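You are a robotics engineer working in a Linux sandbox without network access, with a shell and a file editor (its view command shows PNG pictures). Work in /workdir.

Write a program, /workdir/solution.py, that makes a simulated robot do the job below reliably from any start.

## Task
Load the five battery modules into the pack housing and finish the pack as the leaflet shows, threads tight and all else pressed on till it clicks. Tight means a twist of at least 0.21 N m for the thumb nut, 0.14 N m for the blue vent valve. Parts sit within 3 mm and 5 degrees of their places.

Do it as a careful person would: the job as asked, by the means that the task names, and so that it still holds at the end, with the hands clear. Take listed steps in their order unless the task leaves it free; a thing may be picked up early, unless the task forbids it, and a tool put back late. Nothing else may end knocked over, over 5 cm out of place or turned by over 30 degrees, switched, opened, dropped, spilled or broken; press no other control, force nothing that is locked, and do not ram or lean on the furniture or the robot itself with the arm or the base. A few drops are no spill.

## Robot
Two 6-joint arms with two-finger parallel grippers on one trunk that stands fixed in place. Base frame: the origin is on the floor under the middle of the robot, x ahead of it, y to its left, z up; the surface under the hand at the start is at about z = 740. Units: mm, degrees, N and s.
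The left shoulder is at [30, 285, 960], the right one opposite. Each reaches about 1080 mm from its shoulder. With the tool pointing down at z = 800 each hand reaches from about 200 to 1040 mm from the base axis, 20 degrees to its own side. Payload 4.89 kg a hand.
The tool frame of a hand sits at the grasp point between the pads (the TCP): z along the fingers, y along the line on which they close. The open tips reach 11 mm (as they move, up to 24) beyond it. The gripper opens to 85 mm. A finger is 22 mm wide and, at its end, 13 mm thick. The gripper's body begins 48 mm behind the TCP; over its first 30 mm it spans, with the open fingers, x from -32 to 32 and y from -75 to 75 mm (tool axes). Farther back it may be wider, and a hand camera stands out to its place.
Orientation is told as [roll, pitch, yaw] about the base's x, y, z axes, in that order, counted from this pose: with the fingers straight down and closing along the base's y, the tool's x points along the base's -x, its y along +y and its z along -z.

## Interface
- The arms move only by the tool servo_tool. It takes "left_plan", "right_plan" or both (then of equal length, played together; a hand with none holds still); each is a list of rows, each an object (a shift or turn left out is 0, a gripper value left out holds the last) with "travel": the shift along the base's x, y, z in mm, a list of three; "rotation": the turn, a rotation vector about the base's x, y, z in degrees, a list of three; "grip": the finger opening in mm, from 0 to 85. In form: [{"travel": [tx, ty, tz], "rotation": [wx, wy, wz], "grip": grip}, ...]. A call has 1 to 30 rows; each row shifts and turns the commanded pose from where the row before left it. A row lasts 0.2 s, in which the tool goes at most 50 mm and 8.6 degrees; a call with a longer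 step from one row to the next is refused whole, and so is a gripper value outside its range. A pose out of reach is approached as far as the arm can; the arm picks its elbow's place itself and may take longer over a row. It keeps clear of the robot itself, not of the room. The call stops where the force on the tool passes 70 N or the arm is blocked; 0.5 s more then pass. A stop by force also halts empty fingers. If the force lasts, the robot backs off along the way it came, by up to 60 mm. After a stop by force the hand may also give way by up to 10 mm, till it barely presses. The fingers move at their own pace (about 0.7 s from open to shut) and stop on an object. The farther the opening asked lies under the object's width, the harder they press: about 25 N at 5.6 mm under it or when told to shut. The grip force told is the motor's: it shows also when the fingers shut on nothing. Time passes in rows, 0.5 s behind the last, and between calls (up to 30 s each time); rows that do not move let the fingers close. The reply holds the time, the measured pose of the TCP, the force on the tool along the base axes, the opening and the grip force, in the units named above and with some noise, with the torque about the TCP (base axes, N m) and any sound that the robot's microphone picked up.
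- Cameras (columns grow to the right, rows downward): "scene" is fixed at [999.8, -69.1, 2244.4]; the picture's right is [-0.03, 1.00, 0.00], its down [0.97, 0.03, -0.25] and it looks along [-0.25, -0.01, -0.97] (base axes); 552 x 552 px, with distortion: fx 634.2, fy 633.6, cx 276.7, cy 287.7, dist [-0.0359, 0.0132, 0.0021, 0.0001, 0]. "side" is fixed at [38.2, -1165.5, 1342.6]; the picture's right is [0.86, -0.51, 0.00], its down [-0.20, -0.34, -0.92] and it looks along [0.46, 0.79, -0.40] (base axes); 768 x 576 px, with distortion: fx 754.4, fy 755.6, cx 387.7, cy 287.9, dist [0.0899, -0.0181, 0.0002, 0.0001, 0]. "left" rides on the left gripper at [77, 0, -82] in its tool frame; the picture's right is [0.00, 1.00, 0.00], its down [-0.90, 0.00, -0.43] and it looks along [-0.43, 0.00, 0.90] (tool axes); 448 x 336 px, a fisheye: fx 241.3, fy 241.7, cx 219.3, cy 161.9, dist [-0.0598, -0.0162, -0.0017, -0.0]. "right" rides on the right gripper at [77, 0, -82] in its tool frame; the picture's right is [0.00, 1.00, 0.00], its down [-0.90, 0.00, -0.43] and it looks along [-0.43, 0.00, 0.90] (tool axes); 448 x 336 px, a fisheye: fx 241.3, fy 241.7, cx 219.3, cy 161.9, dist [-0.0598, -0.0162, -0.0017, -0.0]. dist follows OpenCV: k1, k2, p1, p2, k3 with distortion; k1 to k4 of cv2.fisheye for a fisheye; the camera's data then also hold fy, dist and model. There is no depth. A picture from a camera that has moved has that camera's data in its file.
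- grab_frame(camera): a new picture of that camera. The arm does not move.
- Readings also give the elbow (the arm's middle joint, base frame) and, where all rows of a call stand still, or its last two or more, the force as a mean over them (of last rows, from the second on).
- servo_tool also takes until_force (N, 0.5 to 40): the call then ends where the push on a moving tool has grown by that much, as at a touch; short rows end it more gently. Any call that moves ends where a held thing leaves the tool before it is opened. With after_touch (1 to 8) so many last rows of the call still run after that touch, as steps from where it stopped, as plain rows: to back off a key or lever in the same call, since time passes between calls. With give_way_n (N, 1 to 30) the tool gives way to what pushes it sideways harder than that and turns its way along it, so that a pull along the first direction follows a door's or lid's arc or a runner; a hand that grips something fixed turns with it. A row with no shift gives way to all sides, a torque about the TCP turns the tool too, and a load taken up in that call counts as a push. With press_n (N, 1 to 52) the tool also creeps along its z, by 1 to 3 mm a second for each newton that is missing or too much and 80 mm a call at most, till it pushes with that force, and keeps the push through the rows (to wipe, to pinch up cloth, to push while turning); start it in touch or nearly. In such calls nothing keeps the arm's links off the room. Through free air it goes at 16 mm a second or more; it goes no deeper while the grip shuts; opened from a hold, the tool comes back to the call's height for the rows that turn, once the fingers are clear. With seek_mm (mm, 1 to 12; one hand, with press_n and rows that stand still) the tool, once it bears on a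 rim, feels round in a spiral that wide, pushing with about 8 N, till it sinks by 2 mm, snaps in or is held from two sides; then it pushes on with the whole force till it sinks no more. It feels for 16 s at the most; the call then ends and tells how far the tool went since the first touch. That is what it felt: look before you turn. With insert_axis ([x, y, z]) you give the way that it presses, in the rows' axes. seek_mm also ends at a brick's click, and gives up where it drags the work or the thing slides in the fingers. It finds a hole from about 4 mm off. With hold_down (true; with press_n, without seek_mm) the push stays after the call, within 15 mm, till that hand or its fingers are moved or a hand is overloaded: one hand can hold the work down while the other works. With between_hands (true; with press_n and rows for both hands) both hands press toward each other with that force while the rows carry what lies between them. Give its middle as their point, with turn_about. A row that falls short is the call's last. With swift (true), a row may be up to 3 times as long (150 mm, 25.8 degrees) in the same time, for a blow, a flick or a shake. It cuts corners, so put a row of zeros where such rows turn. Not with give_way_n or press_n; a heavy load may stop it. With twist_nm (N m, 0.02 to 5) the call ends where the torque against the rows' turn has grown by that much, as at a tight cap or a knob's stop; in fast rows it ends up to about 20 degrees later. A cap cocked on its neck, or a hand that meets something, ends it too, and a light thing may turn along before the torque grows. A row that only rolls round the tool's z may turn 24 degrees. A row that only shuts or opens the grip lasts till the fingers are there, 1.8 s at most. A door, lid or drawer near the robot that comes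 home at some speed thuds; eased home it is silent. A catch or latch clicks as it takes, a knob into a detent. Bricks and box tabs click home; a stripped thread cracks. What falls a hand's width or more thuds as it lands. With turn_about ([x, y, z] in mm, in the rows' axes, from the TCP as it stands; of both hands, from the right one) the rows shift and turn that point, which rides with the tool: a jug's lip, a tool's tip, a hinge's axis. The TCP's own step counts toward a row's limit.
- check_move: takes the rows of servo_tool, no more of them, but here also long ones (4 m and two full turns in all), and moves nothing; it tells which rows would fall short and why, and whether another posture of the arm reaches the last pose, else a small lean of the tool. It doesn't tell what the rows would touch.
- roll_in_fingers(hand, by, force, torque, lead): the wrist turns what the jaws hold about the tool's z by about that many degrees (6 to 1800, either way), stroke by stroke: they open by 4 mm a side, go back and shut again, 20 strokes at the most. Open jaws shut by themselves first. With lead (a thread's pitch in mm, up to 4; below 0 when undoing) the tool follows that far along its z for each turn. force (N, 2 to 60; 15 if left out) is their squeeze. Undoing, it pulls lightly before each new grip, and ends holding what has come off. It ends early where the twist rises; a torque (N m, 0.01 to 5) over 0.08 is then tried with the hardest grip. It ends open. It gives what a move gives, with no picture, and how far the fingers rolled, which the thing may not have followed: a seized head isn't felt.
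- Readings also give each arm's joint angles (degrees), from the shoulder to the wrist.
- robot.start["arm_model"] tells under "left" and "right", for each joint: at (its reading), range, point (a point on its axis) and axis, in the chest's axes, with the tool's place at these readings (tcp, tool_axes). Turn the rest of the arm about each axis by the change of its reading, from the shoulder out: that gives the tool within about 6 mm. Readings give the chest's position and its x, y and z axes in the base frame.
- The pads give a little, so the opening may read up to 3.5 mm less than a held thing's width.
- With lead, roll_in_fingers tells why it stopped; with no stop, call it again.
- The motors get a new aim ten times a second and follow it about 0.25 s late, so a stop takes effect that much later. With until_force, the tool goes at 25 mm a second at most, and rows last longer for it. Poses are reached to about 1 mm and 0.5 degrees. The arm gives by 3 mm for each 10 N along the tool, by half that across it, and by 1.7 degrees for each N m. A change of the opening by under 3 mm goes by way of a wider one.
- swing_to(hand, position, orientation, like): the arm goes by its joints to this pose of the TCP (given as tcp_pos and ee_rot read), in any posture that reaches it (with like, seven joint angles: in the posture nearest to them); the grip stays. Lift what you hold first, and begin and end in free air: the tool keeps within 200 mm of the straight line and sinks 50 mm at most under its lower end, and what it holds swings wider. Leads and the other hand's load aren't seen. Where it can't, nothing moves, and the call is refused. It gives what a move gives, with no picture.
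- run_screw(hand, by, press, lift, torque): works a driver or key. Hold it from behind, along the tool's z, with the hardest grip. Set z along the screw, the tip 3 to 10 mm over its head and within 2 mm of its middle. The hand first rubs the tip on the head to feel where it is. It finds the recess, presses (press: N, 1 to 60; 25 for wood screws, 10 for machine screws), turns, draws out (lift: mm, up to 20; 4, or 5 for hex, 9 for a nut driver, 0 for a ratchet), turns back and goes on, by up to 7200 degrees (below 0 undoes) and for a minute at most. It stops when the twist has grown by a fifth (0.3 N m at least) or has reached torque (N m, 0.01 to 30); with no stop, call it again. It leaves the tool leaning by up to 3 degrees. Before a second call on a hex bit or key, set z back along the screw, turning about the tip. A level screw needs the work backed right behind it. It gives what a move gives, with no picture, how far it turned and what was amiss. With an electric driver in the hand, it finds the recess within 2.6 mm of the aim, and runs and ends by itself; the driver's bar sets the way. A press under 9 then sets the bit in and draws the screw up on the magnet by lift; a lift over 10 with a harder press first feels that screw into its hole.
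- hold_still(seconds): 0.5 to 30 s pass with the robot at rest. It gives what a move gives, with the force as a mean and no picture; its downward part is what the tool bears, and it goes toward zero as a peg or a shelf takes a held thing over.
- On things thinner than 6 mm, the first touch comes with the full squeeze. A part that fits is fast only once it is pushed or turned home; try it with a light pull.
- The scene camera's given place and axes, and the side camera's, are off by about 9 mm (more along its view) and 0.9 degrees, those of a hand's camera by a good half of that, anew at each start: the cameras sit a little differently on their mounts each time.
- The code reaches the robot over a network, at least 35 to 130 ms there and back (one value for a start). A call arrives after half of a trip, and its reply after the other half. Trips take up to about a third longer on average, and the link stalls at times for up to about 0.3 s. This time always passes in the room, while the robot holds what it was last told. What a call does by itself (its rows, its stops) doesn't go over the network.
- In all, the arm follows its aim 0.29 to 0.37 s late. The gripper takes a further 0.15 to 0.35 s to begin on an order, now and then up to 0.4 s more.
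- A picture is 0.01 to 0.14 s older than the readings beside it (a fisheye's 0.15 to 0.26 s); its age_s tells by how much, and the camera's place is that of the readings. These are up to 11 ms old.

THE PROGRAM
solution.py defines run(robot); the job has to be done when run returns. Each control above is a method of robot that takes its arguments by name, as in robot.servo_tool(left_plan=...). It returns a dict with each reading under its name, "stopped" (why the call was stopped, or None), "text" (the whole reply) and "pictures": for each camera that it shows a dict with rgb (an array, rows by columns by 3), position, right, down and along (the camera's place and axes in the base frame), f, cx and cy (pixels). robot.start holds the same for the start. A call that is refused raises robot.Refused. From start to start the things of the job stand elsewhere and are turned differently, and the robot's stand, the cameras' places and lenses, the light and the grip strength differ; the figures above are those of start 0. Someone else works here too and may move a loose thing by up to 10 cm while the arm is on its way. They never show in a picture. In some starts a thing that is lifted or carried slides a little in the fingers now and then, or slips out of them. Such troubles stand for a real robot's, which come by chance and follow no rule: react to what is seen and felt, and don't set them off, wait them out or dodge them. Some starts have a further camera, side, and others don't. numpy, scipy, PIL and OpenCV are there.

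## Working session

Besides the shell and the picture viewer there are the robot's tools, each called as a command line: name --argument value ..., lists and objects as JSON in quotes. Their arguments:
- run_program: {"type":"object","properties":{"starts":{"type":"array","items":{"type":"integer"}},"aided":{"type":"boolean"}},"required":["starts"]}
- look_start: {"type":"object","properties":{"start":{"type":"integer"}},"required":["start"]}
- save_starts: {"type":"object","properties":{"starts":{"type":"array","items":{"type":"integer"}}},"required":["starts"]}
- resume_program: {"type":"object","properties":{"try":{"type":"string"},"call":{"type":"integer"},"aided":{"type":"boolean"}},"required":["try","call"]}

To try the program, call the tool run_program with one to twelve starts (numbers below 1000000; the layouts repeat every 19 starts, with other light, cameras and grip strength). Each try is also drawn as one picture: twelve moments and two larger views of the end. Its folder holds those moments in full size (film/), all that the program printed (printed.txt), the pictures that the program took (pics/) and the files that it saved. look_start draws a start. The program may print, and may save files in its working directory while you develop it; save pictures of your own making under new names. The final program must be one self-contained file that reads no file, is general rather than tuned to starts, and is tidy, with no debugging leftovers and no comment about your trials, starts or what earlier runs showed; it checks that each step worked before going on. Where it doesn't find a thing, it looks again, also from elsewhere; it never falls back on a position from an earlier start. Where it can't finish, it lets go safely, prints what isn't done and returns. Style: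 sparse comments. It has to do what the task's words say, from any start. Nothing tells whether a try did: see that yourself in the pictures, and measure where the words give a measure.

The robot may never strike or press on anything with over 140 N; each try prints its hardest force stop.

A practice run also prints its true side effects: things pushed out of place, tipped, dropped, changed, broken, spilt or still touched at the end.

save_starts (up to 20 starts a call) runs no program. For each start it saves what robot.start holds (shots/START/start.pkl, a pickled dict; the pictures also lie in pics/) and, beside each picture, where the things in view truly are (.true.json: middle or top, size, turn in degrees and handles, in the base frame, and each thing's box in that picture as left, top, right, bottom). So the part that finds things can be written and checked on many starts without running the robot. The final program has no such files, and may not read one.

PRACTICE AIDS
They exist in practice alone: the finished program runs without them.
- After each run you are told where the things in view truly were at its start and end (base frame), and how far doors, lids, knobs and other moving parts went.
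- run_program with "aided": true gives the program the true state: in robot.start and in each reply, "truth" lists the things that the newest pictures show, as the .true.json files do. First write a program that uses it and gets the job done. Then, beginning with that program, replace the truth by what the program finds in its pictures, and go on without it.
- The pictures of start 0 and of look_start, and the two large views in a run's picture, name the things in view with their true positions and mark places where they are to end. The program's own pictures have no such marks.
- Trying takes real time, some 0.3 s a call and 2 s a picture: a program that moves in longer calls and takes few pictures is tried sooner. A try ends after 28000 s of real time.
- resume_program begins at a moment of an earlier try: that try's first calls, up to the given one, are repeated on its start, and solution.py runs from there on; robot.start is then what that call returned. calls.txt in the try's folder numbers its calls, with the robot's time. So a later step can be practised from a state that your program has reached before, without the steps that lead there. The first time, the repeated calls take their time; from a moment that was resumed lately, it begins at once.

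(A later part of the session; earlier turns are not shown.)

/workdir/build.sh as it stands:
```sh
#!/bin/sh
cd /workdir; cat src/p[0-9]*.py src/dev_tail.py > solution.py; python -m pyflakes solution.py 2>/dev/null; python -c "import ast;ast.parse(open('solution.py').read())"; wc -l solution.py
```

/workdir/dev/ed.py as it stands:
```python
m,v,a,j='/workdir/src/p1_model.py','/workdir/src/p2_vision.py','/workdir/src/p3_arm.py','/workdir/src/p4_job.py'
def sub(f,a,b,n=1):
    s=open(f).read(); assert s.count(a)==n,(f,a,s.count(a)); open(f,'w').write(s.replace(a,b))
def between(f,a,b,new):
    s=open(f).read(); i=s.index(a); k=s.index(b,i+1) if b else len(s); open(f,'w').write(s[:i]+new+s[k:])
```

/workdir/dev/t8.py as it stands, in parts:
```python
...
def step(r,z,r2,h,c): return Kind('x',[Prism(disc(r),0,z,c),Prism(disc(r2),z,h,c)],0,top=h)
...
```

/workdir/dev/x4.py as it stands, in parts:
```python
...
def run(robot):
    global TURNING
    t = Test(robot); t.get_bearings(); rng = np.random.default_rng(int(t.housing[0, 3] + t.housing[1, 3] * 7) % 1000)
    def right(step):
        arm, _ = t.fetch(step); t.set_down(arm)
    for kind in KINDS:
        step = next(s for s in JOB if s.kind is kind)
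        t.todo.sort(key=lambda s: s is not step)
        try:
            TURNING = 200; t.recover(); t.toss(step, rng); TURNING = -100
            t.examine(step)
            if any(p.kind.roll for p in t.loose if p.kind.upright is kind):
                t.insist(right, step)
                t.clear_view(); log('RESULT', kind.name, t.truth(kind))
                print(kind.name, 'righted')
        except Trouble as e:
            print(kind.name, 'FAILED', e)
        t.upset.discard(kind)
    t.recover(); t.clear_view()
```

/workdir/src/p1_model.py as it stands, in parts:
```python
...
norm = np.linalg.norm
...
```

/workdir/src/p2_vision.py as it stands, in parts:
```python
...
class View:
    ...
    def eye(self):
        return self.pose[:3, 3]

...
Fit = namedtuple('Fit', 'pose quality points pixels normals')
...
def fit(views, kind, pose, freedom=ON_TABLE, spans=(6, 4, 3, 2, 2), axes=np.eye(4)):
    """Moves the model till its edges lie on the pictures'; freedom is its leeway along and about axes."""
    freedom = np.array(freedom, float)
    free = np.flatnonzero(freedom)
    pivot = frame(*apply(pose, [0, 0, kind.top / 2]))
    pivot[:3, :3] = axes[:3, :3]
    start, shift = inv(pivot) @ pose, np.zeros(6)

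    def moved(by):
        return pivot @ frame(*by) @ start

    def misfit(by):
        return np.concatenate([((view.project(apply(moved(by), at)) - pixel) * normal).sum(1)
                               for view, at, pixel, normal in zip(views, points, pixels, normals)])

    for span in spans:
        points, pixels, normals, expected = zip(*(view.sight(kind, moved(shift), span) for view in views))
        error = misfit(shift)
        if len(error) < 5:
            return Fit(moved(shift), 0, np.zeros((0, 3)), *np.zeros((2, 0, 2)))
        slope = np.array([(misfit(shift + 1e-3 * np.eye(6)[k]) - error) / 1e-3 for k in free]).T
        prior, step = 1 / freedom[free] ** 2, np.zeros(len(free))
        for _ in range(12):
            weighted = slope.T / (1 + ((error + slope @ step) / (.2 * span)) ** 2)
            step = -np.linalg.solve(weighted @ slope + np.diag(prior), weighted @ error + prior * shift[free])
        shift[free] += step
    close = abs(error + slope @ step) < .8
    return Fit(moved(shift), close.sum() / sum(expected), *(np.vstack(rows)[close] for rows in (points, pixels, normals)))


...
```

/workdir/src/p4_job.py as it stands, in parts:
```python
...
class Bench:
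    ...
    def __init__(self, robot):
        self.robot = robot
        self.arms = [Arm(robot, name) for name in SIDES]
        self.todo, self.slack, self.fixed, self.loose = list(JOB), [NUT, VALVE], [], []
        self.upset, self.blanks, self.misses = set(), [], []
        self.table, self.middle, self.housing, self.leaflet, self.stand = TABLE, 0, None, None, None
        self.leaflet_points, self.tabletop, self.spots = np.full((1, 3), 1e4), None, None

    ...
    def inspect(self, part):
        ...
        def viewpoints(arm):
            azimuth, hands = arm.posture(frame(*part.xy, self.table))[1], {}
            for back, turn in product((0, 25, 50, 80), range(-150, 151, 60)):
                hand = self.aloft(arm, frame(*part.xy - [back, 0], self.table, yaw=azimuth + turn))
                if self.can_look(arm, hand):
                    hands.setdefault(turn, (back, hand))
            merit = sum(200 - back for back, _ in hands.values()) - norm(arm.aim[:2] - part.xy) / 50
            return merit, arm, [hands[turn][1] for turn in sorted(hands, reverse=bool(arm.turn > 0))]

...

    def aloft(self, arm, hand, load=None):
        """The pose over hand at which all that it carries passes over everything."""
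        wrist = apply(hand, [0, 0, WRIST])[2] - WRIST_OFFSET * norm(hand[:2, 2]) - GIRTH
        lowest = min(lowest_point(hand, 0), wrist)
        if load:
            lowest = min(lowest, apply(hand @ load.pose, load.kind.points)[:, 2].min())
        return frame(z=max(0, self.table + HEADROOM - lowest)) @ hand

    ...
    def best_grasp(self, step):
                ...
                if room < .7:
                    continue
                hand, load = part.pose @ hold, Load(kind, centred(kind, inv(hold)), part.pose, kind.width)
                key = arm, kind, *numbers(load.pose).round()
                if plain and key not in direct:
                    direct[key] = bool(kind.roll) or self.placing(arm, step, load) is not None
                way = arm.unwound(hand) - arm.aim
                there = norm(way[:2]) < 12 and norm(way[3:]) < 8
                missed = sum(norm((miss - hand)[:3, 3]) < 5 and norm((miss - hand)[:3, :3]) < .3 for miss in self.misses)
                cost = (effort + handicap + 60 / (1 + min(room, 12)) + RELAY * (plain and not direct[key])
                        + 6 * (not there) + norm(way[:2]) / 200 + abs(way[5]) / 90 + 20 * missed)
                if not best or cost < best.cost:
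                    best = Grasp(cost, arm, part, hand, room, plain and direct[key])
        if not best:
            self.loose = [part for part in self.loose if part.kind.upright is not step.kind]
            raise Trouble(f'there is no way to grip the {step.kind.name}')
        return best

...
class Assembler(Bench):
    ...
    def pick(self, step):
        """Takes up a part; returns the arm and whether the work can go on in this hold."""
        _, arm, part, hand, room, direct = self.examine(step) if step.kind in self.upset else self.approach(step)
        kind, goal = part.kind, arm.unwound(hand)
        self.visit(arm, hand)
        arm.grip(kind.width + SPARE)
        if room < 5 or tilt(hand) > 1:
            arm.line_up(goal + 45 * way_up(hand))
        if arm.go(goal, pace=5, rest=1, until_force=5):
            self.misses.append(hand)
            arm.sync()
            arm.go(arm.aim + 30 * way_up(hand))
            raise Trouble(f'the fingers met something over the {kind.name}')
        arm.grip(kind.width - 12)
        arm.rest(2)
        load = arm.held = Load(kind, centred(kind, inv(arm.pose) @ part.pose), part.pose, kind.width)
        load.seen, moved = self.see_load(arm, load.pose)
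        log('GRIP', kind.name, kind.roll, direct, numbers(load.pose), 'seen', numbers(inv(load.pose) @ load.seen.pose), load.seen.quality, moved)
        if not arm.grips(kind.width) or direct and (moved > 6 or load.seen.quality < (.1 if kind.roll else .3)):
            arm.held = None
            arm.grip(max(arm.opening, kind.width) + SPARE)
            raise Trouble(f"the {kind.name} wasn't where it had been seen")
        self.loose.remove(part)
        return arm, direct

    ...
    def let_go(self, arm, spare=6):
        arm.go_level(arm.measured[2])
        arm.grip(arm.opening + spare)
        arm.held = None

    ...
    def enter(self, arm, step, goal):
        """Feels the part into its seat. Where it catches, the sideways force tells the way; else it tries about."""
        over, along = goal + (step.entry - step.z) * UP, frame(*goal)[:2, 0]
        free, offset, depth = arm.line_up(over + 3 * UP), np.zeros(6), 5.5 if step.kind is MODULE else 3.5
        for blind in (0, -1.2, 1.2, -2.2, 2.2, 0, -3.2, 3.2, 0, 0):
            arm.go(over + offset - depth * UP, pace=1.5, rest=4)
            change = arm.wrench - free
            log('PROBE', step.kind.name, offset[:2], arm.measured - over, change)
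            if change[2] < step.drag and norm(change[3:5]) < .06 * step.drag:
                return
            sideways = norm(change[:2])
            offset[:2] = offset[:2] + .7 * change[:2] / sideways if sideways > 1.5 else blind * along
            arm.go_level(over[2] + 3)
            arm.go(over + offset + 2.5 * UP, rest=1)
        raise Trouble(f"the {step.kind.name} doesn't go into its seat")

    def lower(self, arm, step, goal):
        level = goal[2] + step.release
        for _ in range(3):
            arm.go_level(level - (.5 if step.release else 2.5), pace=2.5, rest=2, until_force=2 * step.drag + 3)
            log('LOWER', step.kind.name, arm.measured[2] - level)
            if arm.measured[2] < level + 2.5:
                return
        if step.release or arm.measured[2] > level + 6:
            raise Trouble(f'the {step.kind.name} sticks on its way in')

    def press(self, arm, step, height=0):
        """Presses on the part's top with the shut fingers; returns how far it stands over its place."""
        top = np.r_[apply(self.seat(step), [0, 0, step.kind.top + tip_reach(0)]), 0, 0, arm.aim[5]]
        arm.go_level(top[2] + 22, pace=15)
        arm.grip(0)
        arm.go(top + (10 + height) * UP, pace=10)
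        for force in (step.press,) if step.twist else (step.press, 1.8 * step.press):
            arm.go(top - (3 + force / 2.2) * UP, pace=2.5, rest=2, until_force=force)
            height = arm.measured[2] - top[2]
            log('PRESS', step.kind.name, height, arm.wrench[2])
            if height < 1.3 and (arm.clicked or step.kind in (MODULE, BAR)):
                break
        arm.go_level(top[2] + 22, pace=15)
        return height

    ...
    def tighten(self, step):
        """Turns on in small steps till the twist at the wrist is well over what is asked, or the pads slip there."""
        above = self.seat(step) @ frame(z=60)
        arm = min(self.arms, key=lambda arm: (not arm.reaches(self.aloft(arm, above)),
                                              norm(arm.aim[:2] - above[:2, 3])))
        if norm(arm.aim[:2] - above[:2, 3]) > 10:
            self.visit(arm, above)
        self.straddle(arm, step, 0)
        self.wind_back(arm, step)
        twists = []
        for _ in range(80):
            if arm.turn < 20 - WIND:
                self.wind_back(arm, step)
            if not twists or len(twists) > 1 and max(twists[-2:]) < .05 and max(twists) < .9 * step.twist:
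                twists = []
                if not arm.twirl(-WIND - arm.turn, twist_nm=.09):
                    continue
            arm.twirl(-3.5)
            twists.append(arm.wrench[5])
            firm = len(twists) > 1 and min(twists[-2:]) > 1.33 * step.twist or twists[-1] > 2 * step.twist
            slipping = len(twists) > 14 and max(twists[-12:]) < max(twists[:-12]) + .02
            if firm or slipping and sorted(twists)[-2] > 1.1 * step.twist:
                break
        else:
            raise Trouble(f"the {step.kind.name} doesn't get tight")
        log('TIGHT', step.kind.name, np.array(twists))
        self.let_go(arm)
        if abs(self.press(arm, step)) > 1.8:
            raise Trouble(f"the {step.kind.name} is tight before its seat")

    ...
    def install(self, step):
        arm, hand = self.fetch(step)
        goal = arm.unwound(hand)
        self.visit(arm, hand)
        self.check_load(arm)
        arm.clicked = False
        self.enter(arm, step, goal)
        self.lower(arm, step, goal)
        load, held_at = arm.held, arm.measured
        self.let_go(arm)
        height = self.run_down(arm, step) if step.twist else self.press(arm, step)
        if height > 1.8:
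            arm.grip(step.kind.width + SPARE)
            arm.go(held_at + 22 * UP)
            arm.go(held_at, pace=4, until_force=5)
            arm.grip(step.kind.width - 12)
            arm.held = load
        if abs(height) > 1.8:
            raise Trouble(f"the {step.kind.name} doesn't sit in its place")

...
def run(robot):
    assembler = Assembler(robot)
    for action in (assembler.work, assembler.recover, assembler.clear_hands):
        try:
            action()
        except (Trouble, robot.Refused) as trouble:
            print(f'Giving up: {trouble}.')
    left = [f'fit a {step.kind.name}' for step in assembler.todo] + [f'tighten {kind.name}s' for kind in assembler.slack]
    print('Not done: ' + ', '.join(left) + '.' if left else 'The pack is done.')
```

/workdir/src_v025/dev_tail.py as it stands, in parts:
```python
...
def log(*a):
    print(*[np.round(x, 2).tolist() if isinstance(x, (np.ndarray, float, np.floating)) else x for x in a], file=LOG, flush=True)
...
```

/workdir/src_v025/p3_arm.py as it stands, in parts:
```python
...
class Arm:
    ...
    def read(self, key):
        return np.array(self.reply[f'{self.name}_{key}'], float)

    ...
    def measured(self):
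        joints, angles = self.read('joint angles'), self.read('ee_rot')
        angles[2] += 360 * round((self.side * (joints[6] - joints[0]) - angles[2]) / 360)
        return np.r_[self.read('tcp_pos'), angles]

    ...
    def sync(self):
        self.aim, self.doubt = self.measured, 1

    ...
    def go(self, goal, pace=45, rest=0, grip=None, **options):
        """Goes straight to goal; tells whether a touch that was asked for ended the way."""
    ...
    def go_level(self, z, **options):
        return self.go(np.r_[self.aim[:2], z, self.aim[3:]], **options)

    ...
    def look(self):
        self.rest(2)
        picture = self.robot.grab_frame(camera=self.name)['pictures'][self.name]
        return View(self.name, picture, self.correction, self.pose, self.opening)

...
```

```bash
cd /workdir; cat > /tmp/e8.py <<'EOF'
import sys; sys.path.insert(0,'/workdir/dev')
from ed import *
sub(j,"""            if change[2] < step.drag and norm(change[3:5]) < .06 * step.drag:
                return
""","""            if change[2] < step.drag and norm(change[3:5]) < .06 * step.drag and self.lower(arm, step, goal):
                return
""")
between(j,"    def lower(self, arm, step, goal):","    def press(self",'''    def lower(self, arm, step, goal):
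        """Tells whether the part goes in far enough to be let go."""
        level = goal[2] + step.release
        for _ in range(3):
            arm.go_level(level - (.5 if step.release else 2.5), pace=2.5, rest=2, until_force=2 * step.drag + 3)
            log('LOWER', step.kind.name, arm.measured[2] - level)
            if arm.measured[2] < level + 2.5:
                return True
        return not step.release and arm.measured[2] < level + 6

''')
sub(j,"""        self.enter(arm, step, goal)
        self.lower(arm, step, goal)
""","""        self.enter(arm, step, goal)
""")
sub(j,"""        log('TIGHT', step.kind.name, np.array(twists))
        self.let_go(arm)
""","""        log('TIGHT', step.kind.name, np.array(twists))
        arm.sync()
        self.let_go(arm)
""")
sub(v,"""    return Fit(moved(shift), close.sum() / sum(expected), *(np.vstack(rows)[close] for rows in (points, pixels, normals)))
""","""    points, pixels, normals = (np.vstack(rows)[close] for rows in (points, pixels, normals))
    return Fit(moved(shift), close.sum() / sum(expected), points, pixels, normals)
""")
sub(j,"""                missed = sum(norm((miss - hand)[:3, 3]) < 5 and norm((miss - hand)[:3, :3]) < .3 for miss in self.misses)
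""","""                missed = sum(norm(off[:3, 3]) < 5 and norm(off[:3, :3]) < .3 for off in self.misses - hand)
""")
sub(j,"self.upset, self.blanks, self.misses = set(), [], []","self.upset, self.blanks, self.misses = set(), [], np.zeros((0, 4, 4))")
sub(j,"self.misses.append(hand)","self.misses = np.r_[self.misses, [hand]]")
between(j,"    left = [f'fit a",None,'''    left = [f'fit {count} x {name}' for name, count in Counter(step.kind.name for step in assembler.todo).items()]
    left += [f'tighten each {kind.name}' for kind in assembler.slack]
    print('Not done: ' + ', '.join(left) + '.' if left else 'The pack is done.')
''')
EOF
python /tmp/e8.py; ./build.sh; cat > dev/lint.py <<'EOF'
import ast,sys,builtins,re
s=open(sys.argv[1]).read(); t=ast.parse(s)
loads={n.id for n in ast.walk(t) if isinstance(n,ast.Name) and isinstance(n.ctx,ast.Load)}
attrs={n.attr for n in ast.walk(t) if isinstance(n,ast.Attribute) and isinstance(n.ctx,ast.Load)}
stores={n.id for n in ast.walk(t) if isinstance(n,ast.Name) and not isinstance(n.ctx,ast.Load)}
defs={n.name for n in ast.walk(t) if isinstance(n,(ast.FunctionDef,ast.ClassDef))}
args={n.arg for n in ast.walk(t) if isinstance(n,ast.arg)}
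imps={(a.asname or a.name) for n in ast.walk(t) if isinstance(n,(ast.Import,ast.ImportFrom)) for a in n.names}
exc={n.name for n in ast.walk(t) if isinstance(n,ast.ExceptHandler)}
astores={n.attr for n in ast.walk(t) if isinstance(n,ast.Attribute) and isinstance(n.ctx,ast.Store)}
print('undefined',loads-stores-defs-args-imps-exc-set(dir(builtins)))
print('unused',(stores|defs|imps|args)-loads-attrs, 'unused attrs',astores-attrs)
print('unknown self attrs',{n.attr for n in ast.walk(t) if isinstance(n,ast.Attribute) and isinstance(n.value,ast.Name) and n.value.id in('self','arm','assembler')}-astores-defs-stores)
for f in ast.walk(t):
    if isinstance(f,ast.FunctionDef):
        l={n.id for n in ast.walk(f) if isinstance(n,ast.Name) and isinstance(n.ctx,ast.Load)}
        u=({n.id for n in ast.walk(f) if isinstance(n,ast.Name) and isinstance(n.ctx,ast.Store)}|{a.arg for a in f.args.args})-l-{'_','self'}
        if u: print(' ',f.name,u)
print('long',[i+1 for i,l in enumerate(s.split('\n')) if len(l)>120])
EOF
cat > final.sh <<'EOF'
#!/bin/sh
cd /workdir; cat src/p[0-9]*.py | grep -v "^ *log(" | grep -v "^ *arm.look()$" > ${1:-solution.py}; python dev/lint.py ${1:-solution.py}; wc -l ${1:-solution.py}
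EOF
chmod +x final.sh; ./final.sh /tmp/final.py; python -c "
import numpy as np
m=np.zeros((0,4,4)); h=np.eye(4); print(list(m-h), np.r_[m,[h]].shape)"
```

```text
1609 solution.py
undefined set()
unused {'_', '__init__', '__post_init__', 'run'} unused attrs set()
unknown self attrs {'z0', 'z1'}
  aloft {'arm'}
long []
1567 /tmp/final.py
[] (1, 4, 4)
```

```bash
cd /workdir; grep -c "aloft(" src/p4_job.py; sed -i 's/def aloft(self, arm, hand, load=None)/def aloft(self, hand, load=None)/; s/self\.aloft(arm, /self.aloft(/g' src/p4_job.py; sed -i 's/self\.aloft(arm, /self.aloft(/g; s/t\.clear_view()/t.clear_hands()/g' dev/x4.py; grep -n "aloft(" src/p4_job.py | cut -c1-150; ./final.sh /tmp/final.py; ./build.sh
```

```text
9
206:                hand = self.aloft(frame(*part.xy - [back, 0], self.table, yaw=azimuth + turn))
246:    def aloft(self, hand, load=None):
268:        start = np.r_[self.aloft(frame(*arm.aim), arm.held)[:3, 3], arm.aim[3:]]
269:        end = arm.unwound(self.aloft(hand, arm.held))
298:            if arm.reaches(hand) and arm.reaches(self.aloft(hand, load)):
309:        if not (arm.reaches(hand) and arm.reaches(self.aloft(hand, Load(part.kind, inv(hold), None, 0)))):
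368:                if (arm.reaches(hand) and arm.reaches(self.aloft(hand, load))
413:        return self.aloft(grasp.hand)
607:        arm = min(self.arms, key=lambda arm: (not arm.reaches(self.aloft(above)),
undefined set()
unused {'_', 'run', '__init__', '__post_init__'} unused attrs set()
unknown self attrs {'z0', 'z1'}
long []
1567 /tmp/final.py
1609 solution.py
```

run_program --starts '[46,47,48,49,50,51,52,53,54,55,56,62]' --aided false

```text
start 46: the program ran to its end; ended at 1773 s after 1079 calls; force stops 0; side effects: none; picture: runs/030_start46/film.png
truly, at the start (base frame, mm): small battery module middle [645.0, 406.0, 766.0], turned -175.0 degrees; small battery module middle [634.0, 231.0, 766.0], turned 29.0 degrees; small battery module middle [745.0, 215.0, 766.0], turned -176.0 degrees; small battery module middle [583.0, -434.0, 766.0], turned -2.0 degrees; small battery module middle [698.0, -400.0, 766.0], turned -65.0 degrees; black clamp bar middle [808.0, -77.0, 757.0], turned -92.0 degrees; thumb nut middle [862.0, 99.0, 749.0], turned -147.0 degrees; thumb nut middle [1032.0, -265.0, 749.0], turned 112.0 degrees; orange busbar link middle [950.0, -302.0, 750.0], turned -134.0 degrees; orange busbar link middle [846.0, -473.0, 750.0], turned 154.0 degrees; orange busbar link middle [978.0, -520.0, 750.0], turned 75.0 degrees; orange busbar link middle [699.0, -617.0, 750.0], turned 166.0 degrees; red pole cover middle [887.0, 219.0, 751.0], turned -11.0 degrees; black pole cover middle [819.0, -381.0, 751.0], turned 96.0 degrees; yellow coolant cap middle [882.0, 156.0, 751.0], turned 165.0 degrees; yellow coolant cap middle [869.0, 325.0, 751.0], turned 124.0 degrees
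truly, at the end (base frame, mm): small battery module middle [634.0, -8.0, 788.0], turned 90.0 degrees; small battery module middle [635.0, -80.0, 788.0], turned -90.0 degrees; small battery module middle [635.0, 64.0, 788.0], turned -90.0 degrees; small battery module middle [635.0, -152.0, 788.0], turned 90.0 degrees; small battery module middle [635.0, -224.0, 788.0], turned -90.0 degrees; black clamp bar middle [634.0, -81.0, 807.0], turned -90.0 degrees; thumb nut middle [635.0, 118.0, 821.0], turned -81.0 degrees; thumb nut middle [635.0, -278.0, 821.0], turned -161.0 degrees; orange busbar link middle [590.0, -188.0, 813.0], turned -90.0 degrees; orange busbar link middle [680.0, -116.0, 813.0], turned 90.0 degrees; orange busbar link middle [680.0, 28.0, 813.0], turned 90.0 degrees; orange busbar link middle [590.0, -44.0, 813.0], turned 90.0 degrees; red pole cover middle [590.0, 64.0, 814.0], turned -10.0 degrees; black pole cover middle [680.0, -224.0, 814.0], turned 97.0 degrees; yellow coolant cap middle [734.0, -205.0, 794.0], turned -120.0 degrees; yellow coolant cap middle [734.0, -262.0, 794.0], turned -128.0 degrees
Trying again: the thumb nut wasn't where it had been seen.
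The pack is done.
real 2305 cpu 113

start 47: the program ran to its end; ended at 1735 s after 1033 calls; force stops 0; side effects: none; picture: runs/030_start47/film.png
truly, at the start (base frame, mm): small battery module middle [485.0, 264.0, 766.0], turned -152.0 degrees; small battery module middle [576.0, 300.0, 766.0], turned 0.0 degrees; small battery module middle [659.0, 330.0, 766.0], turned -165.0 degrees; small battery module middle [474.0, -371.0, 766.0], turned 1.0 degrees; small battery module middle [548.0, -366.0, 766.0], turned -1.0 degrees; black clamp bar middle [712.0, -20.0, 757.0], turned -89.0 degrees; thumb nut middle [752.0, 269.0, 749.0], turned 167.0 degrees; thumb nut middle [779.0, -38.0, 749.0], turned 155.0 degrees; orange busbar link middle [433.0, -203.0, 750.0], turned 101.0 degrees; orange busbar link middle [604.0, -492.0, 750.0], turned 21.0 degrees; orange busbar link middle [796.0, -306.0, 750.0], turned 86.0 degrees; orange busbar link middle [632.0, -338.0, 750.0], turned -51.0 degrees; red pole cover middle [677.0, 449.0, 751.0], turned 68.0 degrees; black pole cover middle [783.0, -182.0, 751.0], turned 168.0 degrees; yellow coolant cap middle [800.0, 202.0, 751.0], turned -50.0 degrees; yellow coolant cap middle [775.0, 19.0, 751.0], turned 61.0 degrees
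truly, at the end (base frame, mm): small battery module middle [535.0, -174.0, 788.0], turned -90.0 degrees; small battery module middle [535.0, -102.0, 788.0], turned 90.0 degrees; small battery module middle [535.0, -30.0, 788.0], turned -90.0 degrees; small battery module middle [535.0, 42.0, 788.0], turned 90.0 degrees; small battery module middle [535.0, 114.0, 788.0], turned -90.0 degrees; black clamp bar middle [534.0, -30.0, 807.0], turned -90.0 degrees; thumb nut middle [535.0, 168.0, 821.0], turned 95.0 degrees; thumb nut middle [535.0, -228.0, 821.0], turned 134.0 degrees; orange busbar link middle [580.0, 78.0, 813.0], turned 90.0 degrees; orange busbar link middle [490.0, -138.0, 813.0], turned 90.0 degrees; orange busbar link middle [490.0, 6.0, 813.0], turned 90.0 degrees; orange busbar link middle [580.0, -66.0, 813.0], turned -90.0 degrees; red pole cover middle [490.0, 114.0, 814.0], turned 69.0 degrees; black pole cover middle [580.0, -174.0, 814.0], turned 169.0 degrees; yellow coolant cap middle [634.0, -155.0, 794.0], turned -49.0 degrees; yellow coolant cap middle [634.0, -212.0, 794.0], turned 62.0 degrees
Trying again: the fingers met something over the module.
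The pack is done.
real 2329 cpu 182

start 48: the program ran to its end; ended at 1532 s after 934 calls; force stops 0; side effects: none; picture: runs/030_start48/film.png
truly, at the start (base frame, mm): small battery module middle [428.0, 329.0, 766.0], turned -29.0 degrees; small battery module middle [522.0, 322.0, 766.0], turned 1.0 degrees; small battery module middle [633.0, 352.0, 766.0], turned 180.0 degrees; small battery module middle [451.0, -413.0, 766.0], turned -120.0 degrees; small battery module middle [779.0, -417.0, 766.0], turned -32.0 degrees; black clamp bar middle [666.0, -50.0, 757.0], turned -88.0 degrees; thumb nut middle [741.0, 215.0, 749.0], turned 41.0 degrees; thumb nut middle [783.0, -288.0, 749.0], turned -155.0 degrees; orange busbar link middle [543.0, -425.0, 750.0], turned 91.0 degrees; orange busbar link middle [639.0, -343.0, 750.0], turned -4.0 degrees; orange busbar link middle [724.0, -547.0, 750.0], turned 9.0 degrees; orange busbar link middle [719.0, -230.0, 750.0], turned -95.0 degrees; red pole cover middle [726.0, -140.0, 751.0], turned -91.0 degrees; black pole cover middle [765.0, -70.0, 751.0], turned -8.0 degrees; yellow coolant cap middle [840.0, 263.0, 751.0], turned -122.0 degrees; yellow coolant cap middle [456.0, 216.0, 751.0], turned -140.0 degrees
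truly, at the end (base frame, mm): small battery module middle [485.0, -174.0, 788.0], turned -90.0 degrees; small battery module middle [486.0, -31.0, 788.0], turned -90.0 degrees; small battery module middle [486.0, 42.0, 788.0], turned 90.0 degrees; small battery module middle [485.0, 114.0, 788.0], turned -90.0 degrees; small battery module middle [485.0, -102.0, 788.0], turned 90.0 degrees; black clamp bar middle [485.0, -29.0, 807.0], turned -90.0 degrees; thumb nut middle [485.0, 168.0, 821.0], turned -3.0 degrees; thumb nut middle [485.0, -228.0, 821.0], turned 164.0 degrees; orange busbar link middle [530.0, -66.0, 813.0], turned 90.0 degrees; orange busbar link middle [440.0, 6.0, 813.0], turned -90.0 degrees; orange busbar link middle [530.0, 78.0, 813.0], turned 90.0 degrees; orange busbar link middle [440.0, -138.0, 813.0], turned -90.0 degrees; red pole cover middle [440.0, 114.0, 814.0], turned 1.0 degrees; black pole cover middle [530.0, -174.0, 814.0], turned -7.0 degrees; yellow coolant cap middle [584.0, -212.0, 794.0], turned -121.0 degrees; yellow coolant cap middle [584.0, -155.0, 794.0], turned -170.0 degrees
Trying again: the fingers met something over the module.
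The pack is done.
real 2017 cpu 114

start 49: the program ran to its end; ended at 2061 s after 1193 calls; force stops 0; side effects: none; picture: runs/030_start49/film.png
truly, at the start (base frame, mm): small battery module middle [433.0, 366.0, 766.0], turned 177.0 degrees; small battery module middle [519.0, 410.0, 766.0], turned 173.0 degrees; small battery module middle [600.0, 394.0, 766.0], turned -3.0 degrees; small battery module middle [553.0, -352.0, 766.0], turned -9.0 degrees; small battery module middle [664.0, -317.0, 766.0], turned -91.0 degrees; black clamp bar middle [660.0, 20.0, 757.0], turned -90.0 degrees; thumb nut middle [717.0, 69.0, 749.0], turned -89.0 degrees; thumb nut middle [781.0, -103.0, 749.0], turned -61.0 degrees; orange busbar link middle [451.0, -317.0, 750.0], turned 44.0 degrees; orange busbar link middle [756.0, -486.0, 750.0], turned -160.0 degrees; orange busbar link middle [694.0, -399.0, 750.0], turned 155.0 degrees; orange busbar link middle [772.0, -286.0, 750.0], turned 93.0 degrees; red pole cover middle [713.0, 193.0, 751.0], turned 115.0 degrees; black pole cover middle [739.0, -47.0, 751.0], turned -133.0 degrees; yellow coolant cap middle [771.0, 16.0, 751.0], turned -172.0 degrees; yellow coolant cap middle [773.0, 281.0, 751.0], turned -137.0 degrees
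truly, at the end (base frame, mm): small battery module middle [484.0, -124.0, 788.0], turned -90.0 degrees; small battery module middle [486.0, 92.0, 788.0], turned 90.0 degrees; small battery module middle [486.0, 164.0, 788.0], turned -90.0 degrees; small battery module middle [485.0, 20.0, 788.0], turned -90.0 degrees; small battery module middle [485.0, -53.0, 788.0], turned 90.0 degrees; black clamp bar middle [485.0, 21.0, 807.0], turned -90.0 degrees; thumb nut middle [485.0, 218.0, 821.0], turned -154.0 degrees; thumb nut middle [485.0, -178.0, 821.0], turned -105.0 degrees; orange busbar link middle [440.0, -88.0, 813.0], turned 90.0 degrees; orange busbar link middle [530.0, 128.0, 813.0], turned -90.0 degrees; orange busbar link middle [440.0, 56.0, 813.0], turned 90.0 degrees; orange busbar link middle [530.0, -16.0, 813.0], turned 90.0 degrees; red pole cover middle [440.0, 164.0, 814.0], turned 175.0 degrees; black pole cover middle [530.0, -124.0, 814.0], turned -135.0 degrees; yellow coolant cap middle [584.0, -162.0, 794.0], turned -173.0 degrees; yellow coolant cap middle [584.0, -105.0, 794.0], turned -139.0 degrees
Trying again: the module slid in the fingers.
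Trying again: the module slid in the fingers.
Trying again: the module doesn't go into its seat.
Trying again: the module slid in the fingers.
Trying again: the thumb nut wasn't where it had been seen.
The pack is done.
real 2668 cpu 199

start 50: the program ran to its end; ended at 2050 s after 1195 calls; force stops 0; side effects: none; picture: runs/030_start50/film.png
truly, at the start (base frame, mm): small battery module middle [577.0, 407.0, 766.0], turned 2.0 degrees; small battery module middle [671.0, 440.0, 766.0], turned -13.0 degrees; small battery module middle [764.0, 415.0, 766.0], turned 3.0 degrees; small battery module middle [564.0, -269.0, 766.0], turned 5.0 degrees; small battery module middle [714.0, -307.0, 766.0], turned 14.0 degrees; black clamp bar middle [810.0, 70.0, 757.0], turned -90.0 degrees; thumb nut middle [866.0, 98.0, 749.0], turned -100.0 degrees; thumb nut middle [882.0, -26.0, 749.0], turned -44.0 degrees; orange busbar link middle [660.0, -191.0, 750.0], turned -24.0 degrees; orange busbar link middle [817.0, -235.0, 750.0], turned -127.0 degrees; orange busbar link middle [1022.0, -191.0, 750.0], turned -53.0 degrees; orange busbar link middle [870.0, -116.0, 750.0], turned -89.0 degrees; red pole cover middle [869.0, 47.0, 751.0], turned -90.0 degrees; black pole cover middle [870.0, 177.0, 751.0], turned -64.0 degrees; yellow coolant cap middle [873.0, 306.0, 751.0], turned 178.0 degrees; yellow coolant cap middle [949.0, 392.0, 751.0], turned -21.0 degrees
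truly, at the end (base frame, mm): small battery module middle [635.0, -74.0, 788.0], turned -90.0 degrees; small battery module middle [635.0, 69.0, 788.0], turned -90.0 degrees; small battery module middle [635.0, 215.0, 788.0], turned -90.0 degrees; small battery module middle [635.0, 142.0, 788.0], turned 90.0 degrees; small battery module middle [635.0, -2.0, 788.0], turned 90.0 degrees; black clamp bar middle [635.0, 70.0, 807.0], turned -90.0 degrees; thumb nut middle [635.0, -128.0, 821.0], turned -111.0 degrees; thumb nut middle [635.0, 268.0, 821.0], turned -104.0 degrees; orange busbar link middle [590.0, 106.0, 813.0], turned -90.0 degrees; orange busbar link middle [590.0, -38.0, 813.0], turned -90.0 degrees; orange busbar link middle [680.0, 178.0, 813.0], turned 90.0 degrees; orange busbar link middle [680.0, 34.0, 813.0], turned -90.0 degrees; red pole cover middle [590.0, 214.0, 814.0], turned -70.0 degrees; black pole cover middle [680.0, -74.0, 814.0], turned -65.0 degrees; yellow coolant cap middle [734.0, -112.0, 795.0], turned 179.0 degrees; yellow coolant cap middle [734.0, -55.0, 795.0], turned -22.0 degrees
Trying again: stopped in row 1 (left hand): the held thing left the tool; the commanded pose is now the measured one.
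Trying again: the module slid in the fingers.
Trying again: the module slid in the fingers.
Trying again: the module slid in the fingers.
Trying again: stopped in row 7 (left hand): the held thing left the tool; the commanded pose is now the measured one.
The pack is done.
real 2626 cpu 223

start 51: the program ran to its end; ended at 1775 s after 1130 calls; force stops 0; side effects: none; picture: runs/030_start51/film.png
truly, at the start (base frame, mm): small battery module middle [562.0, 322.0, 766.0], turned -169.0 degrees; small battery module middle [677.0, 330.0, 766.0], turned 167.0 degrees; small battery module middle [794.0, 293.0, 766.0], turned -5.0 degrees; small battery module middle [584.0, -341.0, 766.0], turned 18.0 degrees; small battery module middle [714.0, -421.0, 766.0], turned 113.0 degrees; black clamp bar middle [807.0, -36.0, 757.0], turned -91.0 degrees; thumb nut middle [880.0, 100.0, 749.0], turned -171.0 degrees; thumb nut middle [867.0, 47.0, 749.0], turned -124.0 degrees; orange busbar link middle [586.0, -480.0, 750.0], turned 36.0 degrees; orange busbar link middle [738.0, -538.0, 750.0], turned 141.0 degrees; orange busbar link middle [847.0, -512.0, 750.0], turned 55.0 degrees; orange busbar link middle [899.0, -176.0, 750.0], turned 106.0 degrees; red pole cover middle [990.0, 195.0, 751.0], turned 129.0 degrees; black pole cover middle [755.0, -336.0, 751.0], turned -76.0 degrees; yellow coolant cap middle [919.0, -87.0, 751.0], turned 163.0 degrees; yellow coolant cap middle [1010.0, 277.0, 751.0], turned 17.0 degrees
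truly, at the end (base frame, mm): small battery module middle [635.0, -174.0, 788.0], turned -90.0 degrees; small battery module middle [635.0, 42.0, 788.0], turned 90.0 degrees; small battery module middle [635.0, 114.0, 788.0], turned -90.0 degrees; small battery module middle [635.0, -30.0, 788.0], turned -90.0 degrees; small battery module middle [635.0, -102.0, 788.0], turned 90.0 degrees; black clamp bar middle [635.0, -29.0, 807.0], turned -90.0 degrees; thumb nut middle [635.0, 168.0, 821.0], turned 148.0 degrees; thumb nut middle [635.0, -228.0, 821.0], turned -176.0 degrees; orange busbar link middle [680.0, -66.0, 813.0], turned 90.0 degrees; orange busbar link middle [590.0, -138.0, 813.0], turned 90.0 degrees; orange busbar link middle [590.0, 6.0, 813.0], turned 90.0 degrees; orange busbar link middle [680.0, 78.0, 813.0], turned 90.0 degrees; red pole cover middle [1100.0, 157.0, 751.0], turned -120.0 degrees; black pole cover middle [755.0, -336.0, 751.0], turned -76.0 degrees; yellow coolant cap middle [919.0, -87.0, 751.0], turned 163.0 degrees; yellow coolant cap middle [1010.0, 277.0, 751.0], turned 17.0 degrees
Trying again: the link slid in the fingers.
Trying again: stopped in row 8 (left hand): the held thing left the tool; the commanded pose is now the measured one.
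Trying again: no red pole cover was found.
Trying again: no red pole cover was found.
Trying again: no red pole cover was found.
Trying again: no red pole cover was found.
Trying again: no red pole cover was found.
Trying again: no red pole cover was found.
Trying again: no red pole cover was found.
Trying again: no red pole cover was found.
Giving up: the red pole cover failed too often.
Not done: fit 1 x red pole cover, fit 1 x black pole cover, fit 2 x coolant cap, fit 1 x vent valve, fit 1 x controller, fit 1 x service plug, tighten each vent valve.
real 2372 cpu 150

start 52: the program ran to its end; ended at 1639 s after 1025 calls; force stops 0; side effects: none; picture: runs/030_start52/film.png
truly, at the start (base frame, mm): small battery module middle [656.0, 343.0, 766.0], turned -177.0 degrees; small battery module middle [500.0, 347.0, 766.0], turned -21.0 degrees; small battery module middle [672.0, 230.0, 766.0], turned 85.0 degrees; small battery module middle [488.0, -406.0, 766.0], turned 19.0 degrees; small battery module middle [627.0, -348.0, 766.0], turned -2.0 degrees; black clamp bar middle [710.0, -39.0, 757.0], turned -88.0 degrees; thumb nut middle [771.0, -6.0, 749.0], turned 3.0 degrees; thumb nut middle [778.0, -117.0, 749.0], turned -55.0 degrees; orange busbar link middle [715.0, -479.0, 750.0], turned 127.0 degrees; orange busbar link middle [730.0, -323.0, 750.0], turned -68.0 degrees; orange busbar link middle [807.0, -445.0, 750.0], turned 101.0 degrees; orange busbar link middle [844.0, -308.0, 750.0], turned -83.0 degrees; red pole cover middle [755.0, 370.0, 751.0], turned -121.0 degrees; black pole cover middle [814.0, -174.0, 751.0], turned 48.0 degrees; yellow coolant cap middle [832.0, -10.0, 751.0], turned -103.0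 degrees; yellow coolant cap middle [572.0, 222.0, 751.0], turned -86.0 degrees
truly, at the end (base frame, mm): small battery module middle [535.0, -102.0, 788.0], turned 90.0 degrees; small battery module middle [535.0, 114.0, 788.0], turned -90.0 degrees; small battery module middle [534.0, 42.0, 788.0], turned 90.0 degrees; small battery module middle [535.0, -174.0, 788.0], turned -90.0 degrees; small battery module middle [535.0, -30.0, 788.0], turned -90.0 degrees; black clamp bar middle [535.0, -30.0, 807.0], turned -90.0 degrees; thumb nut middle [535.0, -228.0, 821.0], turned -91.0 degrees; thumb nut middle [535.0, 168.0, 822.0], turned -62.0 degrees; orange busbar link middle [490.0, -138.0, 813.0], turned 90.0 degrees; orange busbar link middle [580.0, -66.0, 813.0], turned -90.0 degrees; orange busbar link middle [580.0, 78.0, 813.0], turned 90.0 degrees; orange busbar link middle [490.0, 6.0, 813.0], turned -90.0 degrees; red pole cover middle [490.0, 114.0, 814.0], turned -120.0 degrees; black pole cover middle [580.0, -174.0, 814.0], turned 48.0 degrees; yellow coolant cap middle [634.0, -212.0, 794.0], turned -105.0 degrees; yellow coolant cap middle [634.0, -155.0, 794.0], turned -130.0 degrees
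Trying again: the thumb nut doesn't get tight.
Trying again: the controller slid in the fingers.
The pack is done.
real 2294 cpu 88

start 53: the program ran to its end; ended at 1582 s after 992 calls; force stops 0; side effects: none; picture: runs/030_start53/film.png
truly, at the start (base frame, mm): small battery module middle [574.0, 349.0, 766.0], turned 11.0 degrees; small battery module middle [663.0, 306.0, 766.0], turned 3.0 degrees; small battery module middle [761.0, 338.0, 766.0], turned 9.0 degrees; small battery module middle [683.0, -522.0, 766.0], turned -14.0 degrees; small battery module middle [649.0, -327.0, 766.0], turned -93.0 degrees; black clamp bar middle [810.0, -30.0, 757.0], turned -90.0 degrees; thumb nut middle [940.0, -39.0, 749.0], turned -106.0 degrees; thumb nut middle [977.0, -261.0, 749.0], turned 176.0 degrees; orange busbar link middle [744.0, -375.0, 750.0], turned -85.0 degrees; orange busbar link middle [929.0, -322.0, 750.0], turned 169.0 degrees; orange busbar link middle [816.0, -274.0, 750.0], turned 179.0 degrees; orange busbar link middle [977.0, -419.0, 750.0], turned -31.0 degrees; red pole cover middle [911.0, -165.0, 751.0], turned -124.0 degrees; black pole cover middle [881.0, -119.0, 751.0], turned 1.0 degrees; yellow coolant cap middle [996.0, 321.0, 751.0], turned 101.0 degrees; yellow coolant cap middle [767.0, 237.0, 751.0], turned -80.0 degrees
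truly, at the end (base frame, mm): small battery module middle [635.0, -30.0, 788.0], turned -90.0 degrees; small battery module middle [635.0, 42.0, 788.0], turned 90.0 degrees; small battery module middle [635.0, 114.0, 788.0], turned -90.0 degrees; small battery module middle [636.0, -102.0, 788.0], turned 90.0 degrees; small battery module middle [634.0, -174.0, 788.0], turned -90.0 degrees; black clamp bar middle [634.0, -29.0, 807.0], turned -90.0 degrees; thumb nut middle [635.0, -228.0, 821.0], turned -117.0 degrees; thumb nut middle [635.0, 168.0, 821.0], turned 81.0 degrees; orange busbar link middle [680.0, -66.0, 813.0], turned -90.0 degrees; orange busbar link middle [590.0, 6.0, 813.0], turned 90.0 degrees; orange busbar link middle [590.0, -138.0, 813.0], turned 90.0 degrees; orange busbar link middle [680.0, 78.0, 813.0], turned -90.0 degrees; red pole cover middle [590.0, 114.0, 814.0], turned -65.0 degrees; black pole cover middle [680.0, -174.0, 814.0], turned 3.0 degrees; yellow coolant cap middle [734.0, -155.0, 795.0], turned 102.0 degrees; yellow coolant cap middle [734.0, -212.0, 794.0], turned 174.0 degrees
The pack is done.
real 2084 cpu 74

start 54: the program ran to its end; ended at 41 s after 21 calls; force stops 0; side effects: none; picture: runs/030_start54/film.png
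truly, at the start (base frame, mm): small battery module middle [430.0, 389.0, 766.0], turned 161.0 degrees; small battery module middle [550.0, 404.0, 766.0], turned -12.0 degrees; small battery module middle [803.0, 373.0, 766.0], turned 3.0 degrees; small battery module middle [413.0, -258.0, 766.0], turned -2.0 degrees; small battery module middle [510.0, -238.0, 766.0], turned -4.0 degrees; black clamp bar middle [675.0, 58.0, 757.0], turned -84.0 degrees; thumb nut middle [655.0, 320.0, 749.0], turned -177.0 degrees; thumb nut middle [767.0, 59.0, 749.0], turned 9.0 degrees; orange busbar link middle [585.0, -268.0, 750.0], turned -86.0 degrees; orange busbar link middle [478.0, -393.0, 750.0], turned 9.0 degrees; orange busbar link middle [634.0, -457.0, 750.0], turned 116.0 degrees; orange busbar link middle [694.0, -257.0, 750.0], turned 51.0 degrees; red pole cover middle [720.0, 328.0, 751.0], turned -80.0 degrees; black pole cover middle [570.0, -191.0, 751.0], turned 178.0 degrees; yellow coolant cap middle [542.0, 304.0, 751.0], turned -154.0 degrees; yellow coolant cap middle [629.0, 388.0, 751.0], turned -127.0 degrees
truly, at the end (base frame, mm): small battery module middle [430.0, 389.0, 766.0], turned 161.0 degrees; small battery module middle [550.0, 404.0, 766.0], turned -12.0 degrees; small battery module middle [803.0, 373.0, 766.0], turned 3.0 degrees; small battery module middle [413.0, -258.0, 766.0], turned -2.0 degrees; small battery module middle [510.0, -238.0, 766.0], turned -4.0 degrees; black clamp bar middle [675.0, 58.0, 757.0], turned -84.0 degrees; thumb nut middle [655.0, 320.0, 749.0], turned -177.0 degrees; thumb nut middle [767.0, 59.0, 749.0], turned 9.0 degrees; orange busbar link middle [585.0, -268.0, 750.0], turned -86.0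 degrees; orange busbar link middle [478.0, -393.0, 750.0], turned 9.0 degrees; orange busbar link middle [634.0, -457.0, 750.0], turned 116.0 degrees; orange busbar link middle [694.0, -257.0, 750.0], turned 51.0 degrees; red pole cover middle [720.0, 328.0, 751.0], turned -80.0 degrees; black pole cover middle [570.0, -191.0, 751.0], turned 178.0 degrees; yellow coolant cap middle [542.0, 304.0, 751.0], turned -154.0 degrees; yellow coolant cap middle [629.0, 388.0, 751.0], turned -127.0 degrees
Giving up: the leaflet wasn't found.
Not done: fit 5 x module, fit 1 x clamp bar, fit 2 x thumb nut, fit 4 x link, fit 1 x red pole cover, fit 1 x black pole cover, fit 2 x coolant cap, fit 1 x vent valve, fit 1 x controller, fit 1 x service plug, tighten each thumb nut, tighten each vent valve.
real 50 cpu 10

start 55: the program ran to its end; ended at 1948 s after 1166 calls; force stops 0; side effects: none; picture: runs/030_start55/film.png
truly, at the start (base frame, mm): small battery module middle [518.0, 428.0, 766.0], turned -11.0 degrees; small battery module middle [621.0, 537.0, 766.0], turned 168.0 degrees; small battery module middle [724.0, 398.0, 766.0], turned -81.0 degrees; small battery module middle [523.0, -197.0, 766.0], turned -17.0 degrees; small battery module middle [614.0, -190.0, 766.0], turned 3.0 degrees; black clamp bar middle [760.0, 120.0, 757.0], turned -90.0 degrees; thumb nut middle [965.0, 371.0, 749.0], turned -64.0 degrees; thumb nut middle [839.0, 201.0, 749.0], turned -139.0 degrees; orange busbar link middle [691.0, -186.0, 750.0], turned -89.0 degrees; orange busbar link middle [615.0, -354.0, 750.0], turned 5.0 degrees; orange busbar link middle [822.0, -191.0, 750.0], turned -23.0 degrees; orange busbar link middle [835.0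, -88.0, 750.0], turned -77.0 degrees; red pole cover middle [890.0, 368.0, 751.0], turned -65.0 degrees; black pole cover middle [862.0, 48.0, 751.0], turned -19.0 degrees; yellow coolant cap middle [820.0, 142.0, 751.0], turned -131.0 degrees; yellow coolant cap middle [813.0, 272.0, 751.0], turned -75.0 degrees
truly, at the end (base frame, mm): small battery module middle [584.0, 120.0, 788.0], turned -90.0 degrees; small battery module middle [585.0, -24.0, 788.0], turned -90.0 degrees; small battery module middle [585.0, 264.0, 788.0], turned -90.0 degrees; small battery module middle [586.0, 48.0, 788.0], turned 90.0 degrees; small battery module middle [585.0, 192.0, 788.0], turned 90.0 degrees; black clamp bar middle [584.0, 121.0, 807.0], turned -90.0 degrees; thumb nut middle [585.0, 318.0, 821.0], turned -156.0 degrees; thumb nut middle [585.0, -78.0, 821.0], turned -158.0 degrees; orange busbar link middle [630.0, 84.0, 813.0], turned -90.0 degrees; orange busbar link middle [540.0, 12.0, 813.0], turned 90.0 degrees; orange busbar link middle [630.0, 228.0, 813.0], turned -90.0 degrees; orange busbar link middle [540.0, 156.0, 813.0], turned -90.0 degrees; red pole cover middle [540.0, 264.0, 814.0], turned -101.0 degrees; black pole cover middle [630.0, -24.0, 814.0], turned -18.0 degrees; yellow coolant cap middle [684.0, -62.0, 794.0], turned -161.0 degrees; yellow coolant cap middle [684.0, -5.0, 795.0], turned -75.0 degrees
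Trying again: the module wasn't where it had been seen.
Trying again: the module slid in the fingers.
Trying again: stopped in row 3 (left hand): the held thing left the tool; the commanded pose is now the measured one.
The pack is done.
real 2624 cpu 208

start 56: the program ran to its end; ended at 1500 s after 911 calls; force stops 0; side effects: none; picture: runs/030_start56/film.png
truly, at the start (base frame, mm): small battery module middle [509.0, 399.0, 766.0], turned 13.0 degrees; small battery module middle [621.0, 540.0, 766.0], turned 177.0 degrees; small battery module middle [715.0, 419.0, 766.0], turned 7.0 degrees; small battery module middle [571.0, -242.0, 766.0], turned 167.0 degrees; small battery module middle [576.0, -430.0, 766.0], turned -91.0 degrees; black clamp bar middle [779.0, 60.0, 757.0], turned -89.0 degrees; thumb nut middle [855.0, 152.0, 749.0], turned 37.0 degrees; thumb nut middle [921.0, -268.0, 749.0], turned 171.0 degrees; orange busbar link middle [838.0, -433.0, 750.0], turned -140.0 degrees; orange busbar link middle [754.0, -204.0, 750.0], turned -161.0 degrees; orange busbar link middle [659.0, -227.0, 750.0], turned 74.0 degrees; orange busbar link middle [873.0, -173.0, 750.0], turned 85.0 degrees; red pole cover middle [837.0, 257.0, 751.0], turned 18.0 degrees; black pole cover middle [868.0, 92.0, 751.0], turned 30.0 degrees; yellow coolant cap middle [850.0, -60.0, 751.0], turned 163.0 degrees; yellow coolant cap middle [595.0, 348.0, 751.0], turned -86.0 degrees
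truly, at the end (base frame, mm): small battery module middle [585.0, -74.0, 788.0], turned -90.0 degrees; small battery module middle [585.0, 142.0, 788.0], turned 90.0 degrees; small battery module middle [585.0, 214.0, 788.0], turned -90.0 degrees; small battery module middle [585.0, 70.0, 788.0], turned -90.0 degrees; small battery module middle [585.0, -2.0, 788.0], turned 90.0 degrees; black clamp bar middle [585.0, 69.0, 807.0], turned -90.0 degrees; thumb nut middle [585.0, -128.0, 821.0], turned 14.0 degrees; thumb nut middle [585.0, 268.0, 821.0], turned 91.0 degrees; orange busbar link middle [540.0, 106.0, 813.0], turned -90.0 degrees; orange busbar link middle [630.0, 34.0, 813.0], turned -90.0 degrees; orange busbar link middle [540.0, -38.0, 813.0], turned 90.0 degrees; orange busbar link middle [630.0, 178.0, 813.0], turned 90.0 degrees; red pole cover middle [540.0, 214.0, 814.0], turned 18.0 degrees; black pole cover middle [630.0, -74.0, 814.0], turned 36.0 degrees; yellow coolant cap middle [684.0, -55.0, 795.0], turned 163.0 degrees; yellow coolant cap middle [684.0, -112.0, 794.0], turned -100.0 degrees
Trying again: stopped in row 7 (right hand): the held thing left the tool; the commanded pose is now the measured one.
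The pack is done.
real 1995 cpu 76

start 62: the program ran to its end; ended at 1617 s after 963 calls; force stops 0; side effects: none; picture: runs/030_start62/film.png
truly, at the start (base frame, mm): small battery module middle [524.0, 403.0, 766.0], turned -4.0 degrees; small battery module middle [628.0, 391.0, 766.0], turned -4.0 degrees; small battery module middle [718.0, 394.0, 766.0], turned -162.0 degrees; small battery module middle [543.0, -273.0, 766.0], turned 6.0 degrees; small battery module middle [620.0, -268.0, 766.0], turned 1.0 degrees; black clamp bar middle [765.0, 54.0, 757.0], turned -91.0 degrees; thumb nut middle [818.0, 323.0, 749.0], turned -150.0 degrees; thumb nut middle [828.0, 251.0, 749.0], turned 39.0 degrees; orange busbar link middle [852.0, -372.0, 750.0], turned -17.0 degrees; orange busbar link middle [759.0, -385.0, 750.0], turned -114.0 degrees; orange busbar link middle [820.0, -269.0, 750.0], turned -63.0 degrees; orange busbar link middle [844.0, 11.0, 750.0], turned -65.0 degrees; red pole cover middle [823.0, 123.0, 751.0], turned -91.0 degrees; black pole cover middle [745.0, -260.0, 751.0], turned 124.0 degrees; yellow coolant cap middle [487.0, 246.0, 751.0], turned 11.0 degrees; yellow coolant cap middle [767.0, 494.0, 751.0], turned -163.0 degrees
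truly, at the end (base frame, mm): small battery module middle [585.0, -74.0, 788.0], turned -90.0 degrees; small battery module middle [585.0, -2.0, 788.0], turned 90.0 degrees; small battery module middle [584.0, 69.0, 788.0], turned -90.0 degrees; small battery module middle [585.0, 143.0, 788.0], turned 90.0 degrees; small battery module middle [585.0, 214.0, 788.0], turned -90.0 degrees; black clamp bar middle [585.0, 69.0, 807.0], turned -90.0 degrees; thumb nut middle [585.0, -128.0, 821.0], turned -167.0 degrees; thumb nut middle [585.0, 268.0, 821.0], turned -44.0 degrees; orange busbar link middle [630.0, 34.0, 813.0], turned -90.0 degrees; orange busbar link middle [630.0, 178.0, 813.0], turned -90.0 degrees; orange busbar link middle [540.0, 106.0, 813.0], turned -90.0 degrees; orange busbar link middle [540.0, -38.0, 813.0], turned -90.0 degrees; red pole cover middle [540.0, 214.0, 814.0], turned -91.0 degrees; black pole cover middle [630.0, -74.0, 814.0], turned 124.0 degrees; yellow coolant cap middle [684.0, -55.0, 795.0], turned 10.0 degrees; yellow coolant cap middle [684.0, -112.0, 794.0], turned -164.0 degrees
Trying again: the module slid in the fingers.
The pack is done.
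real 2177 cpu 118
```

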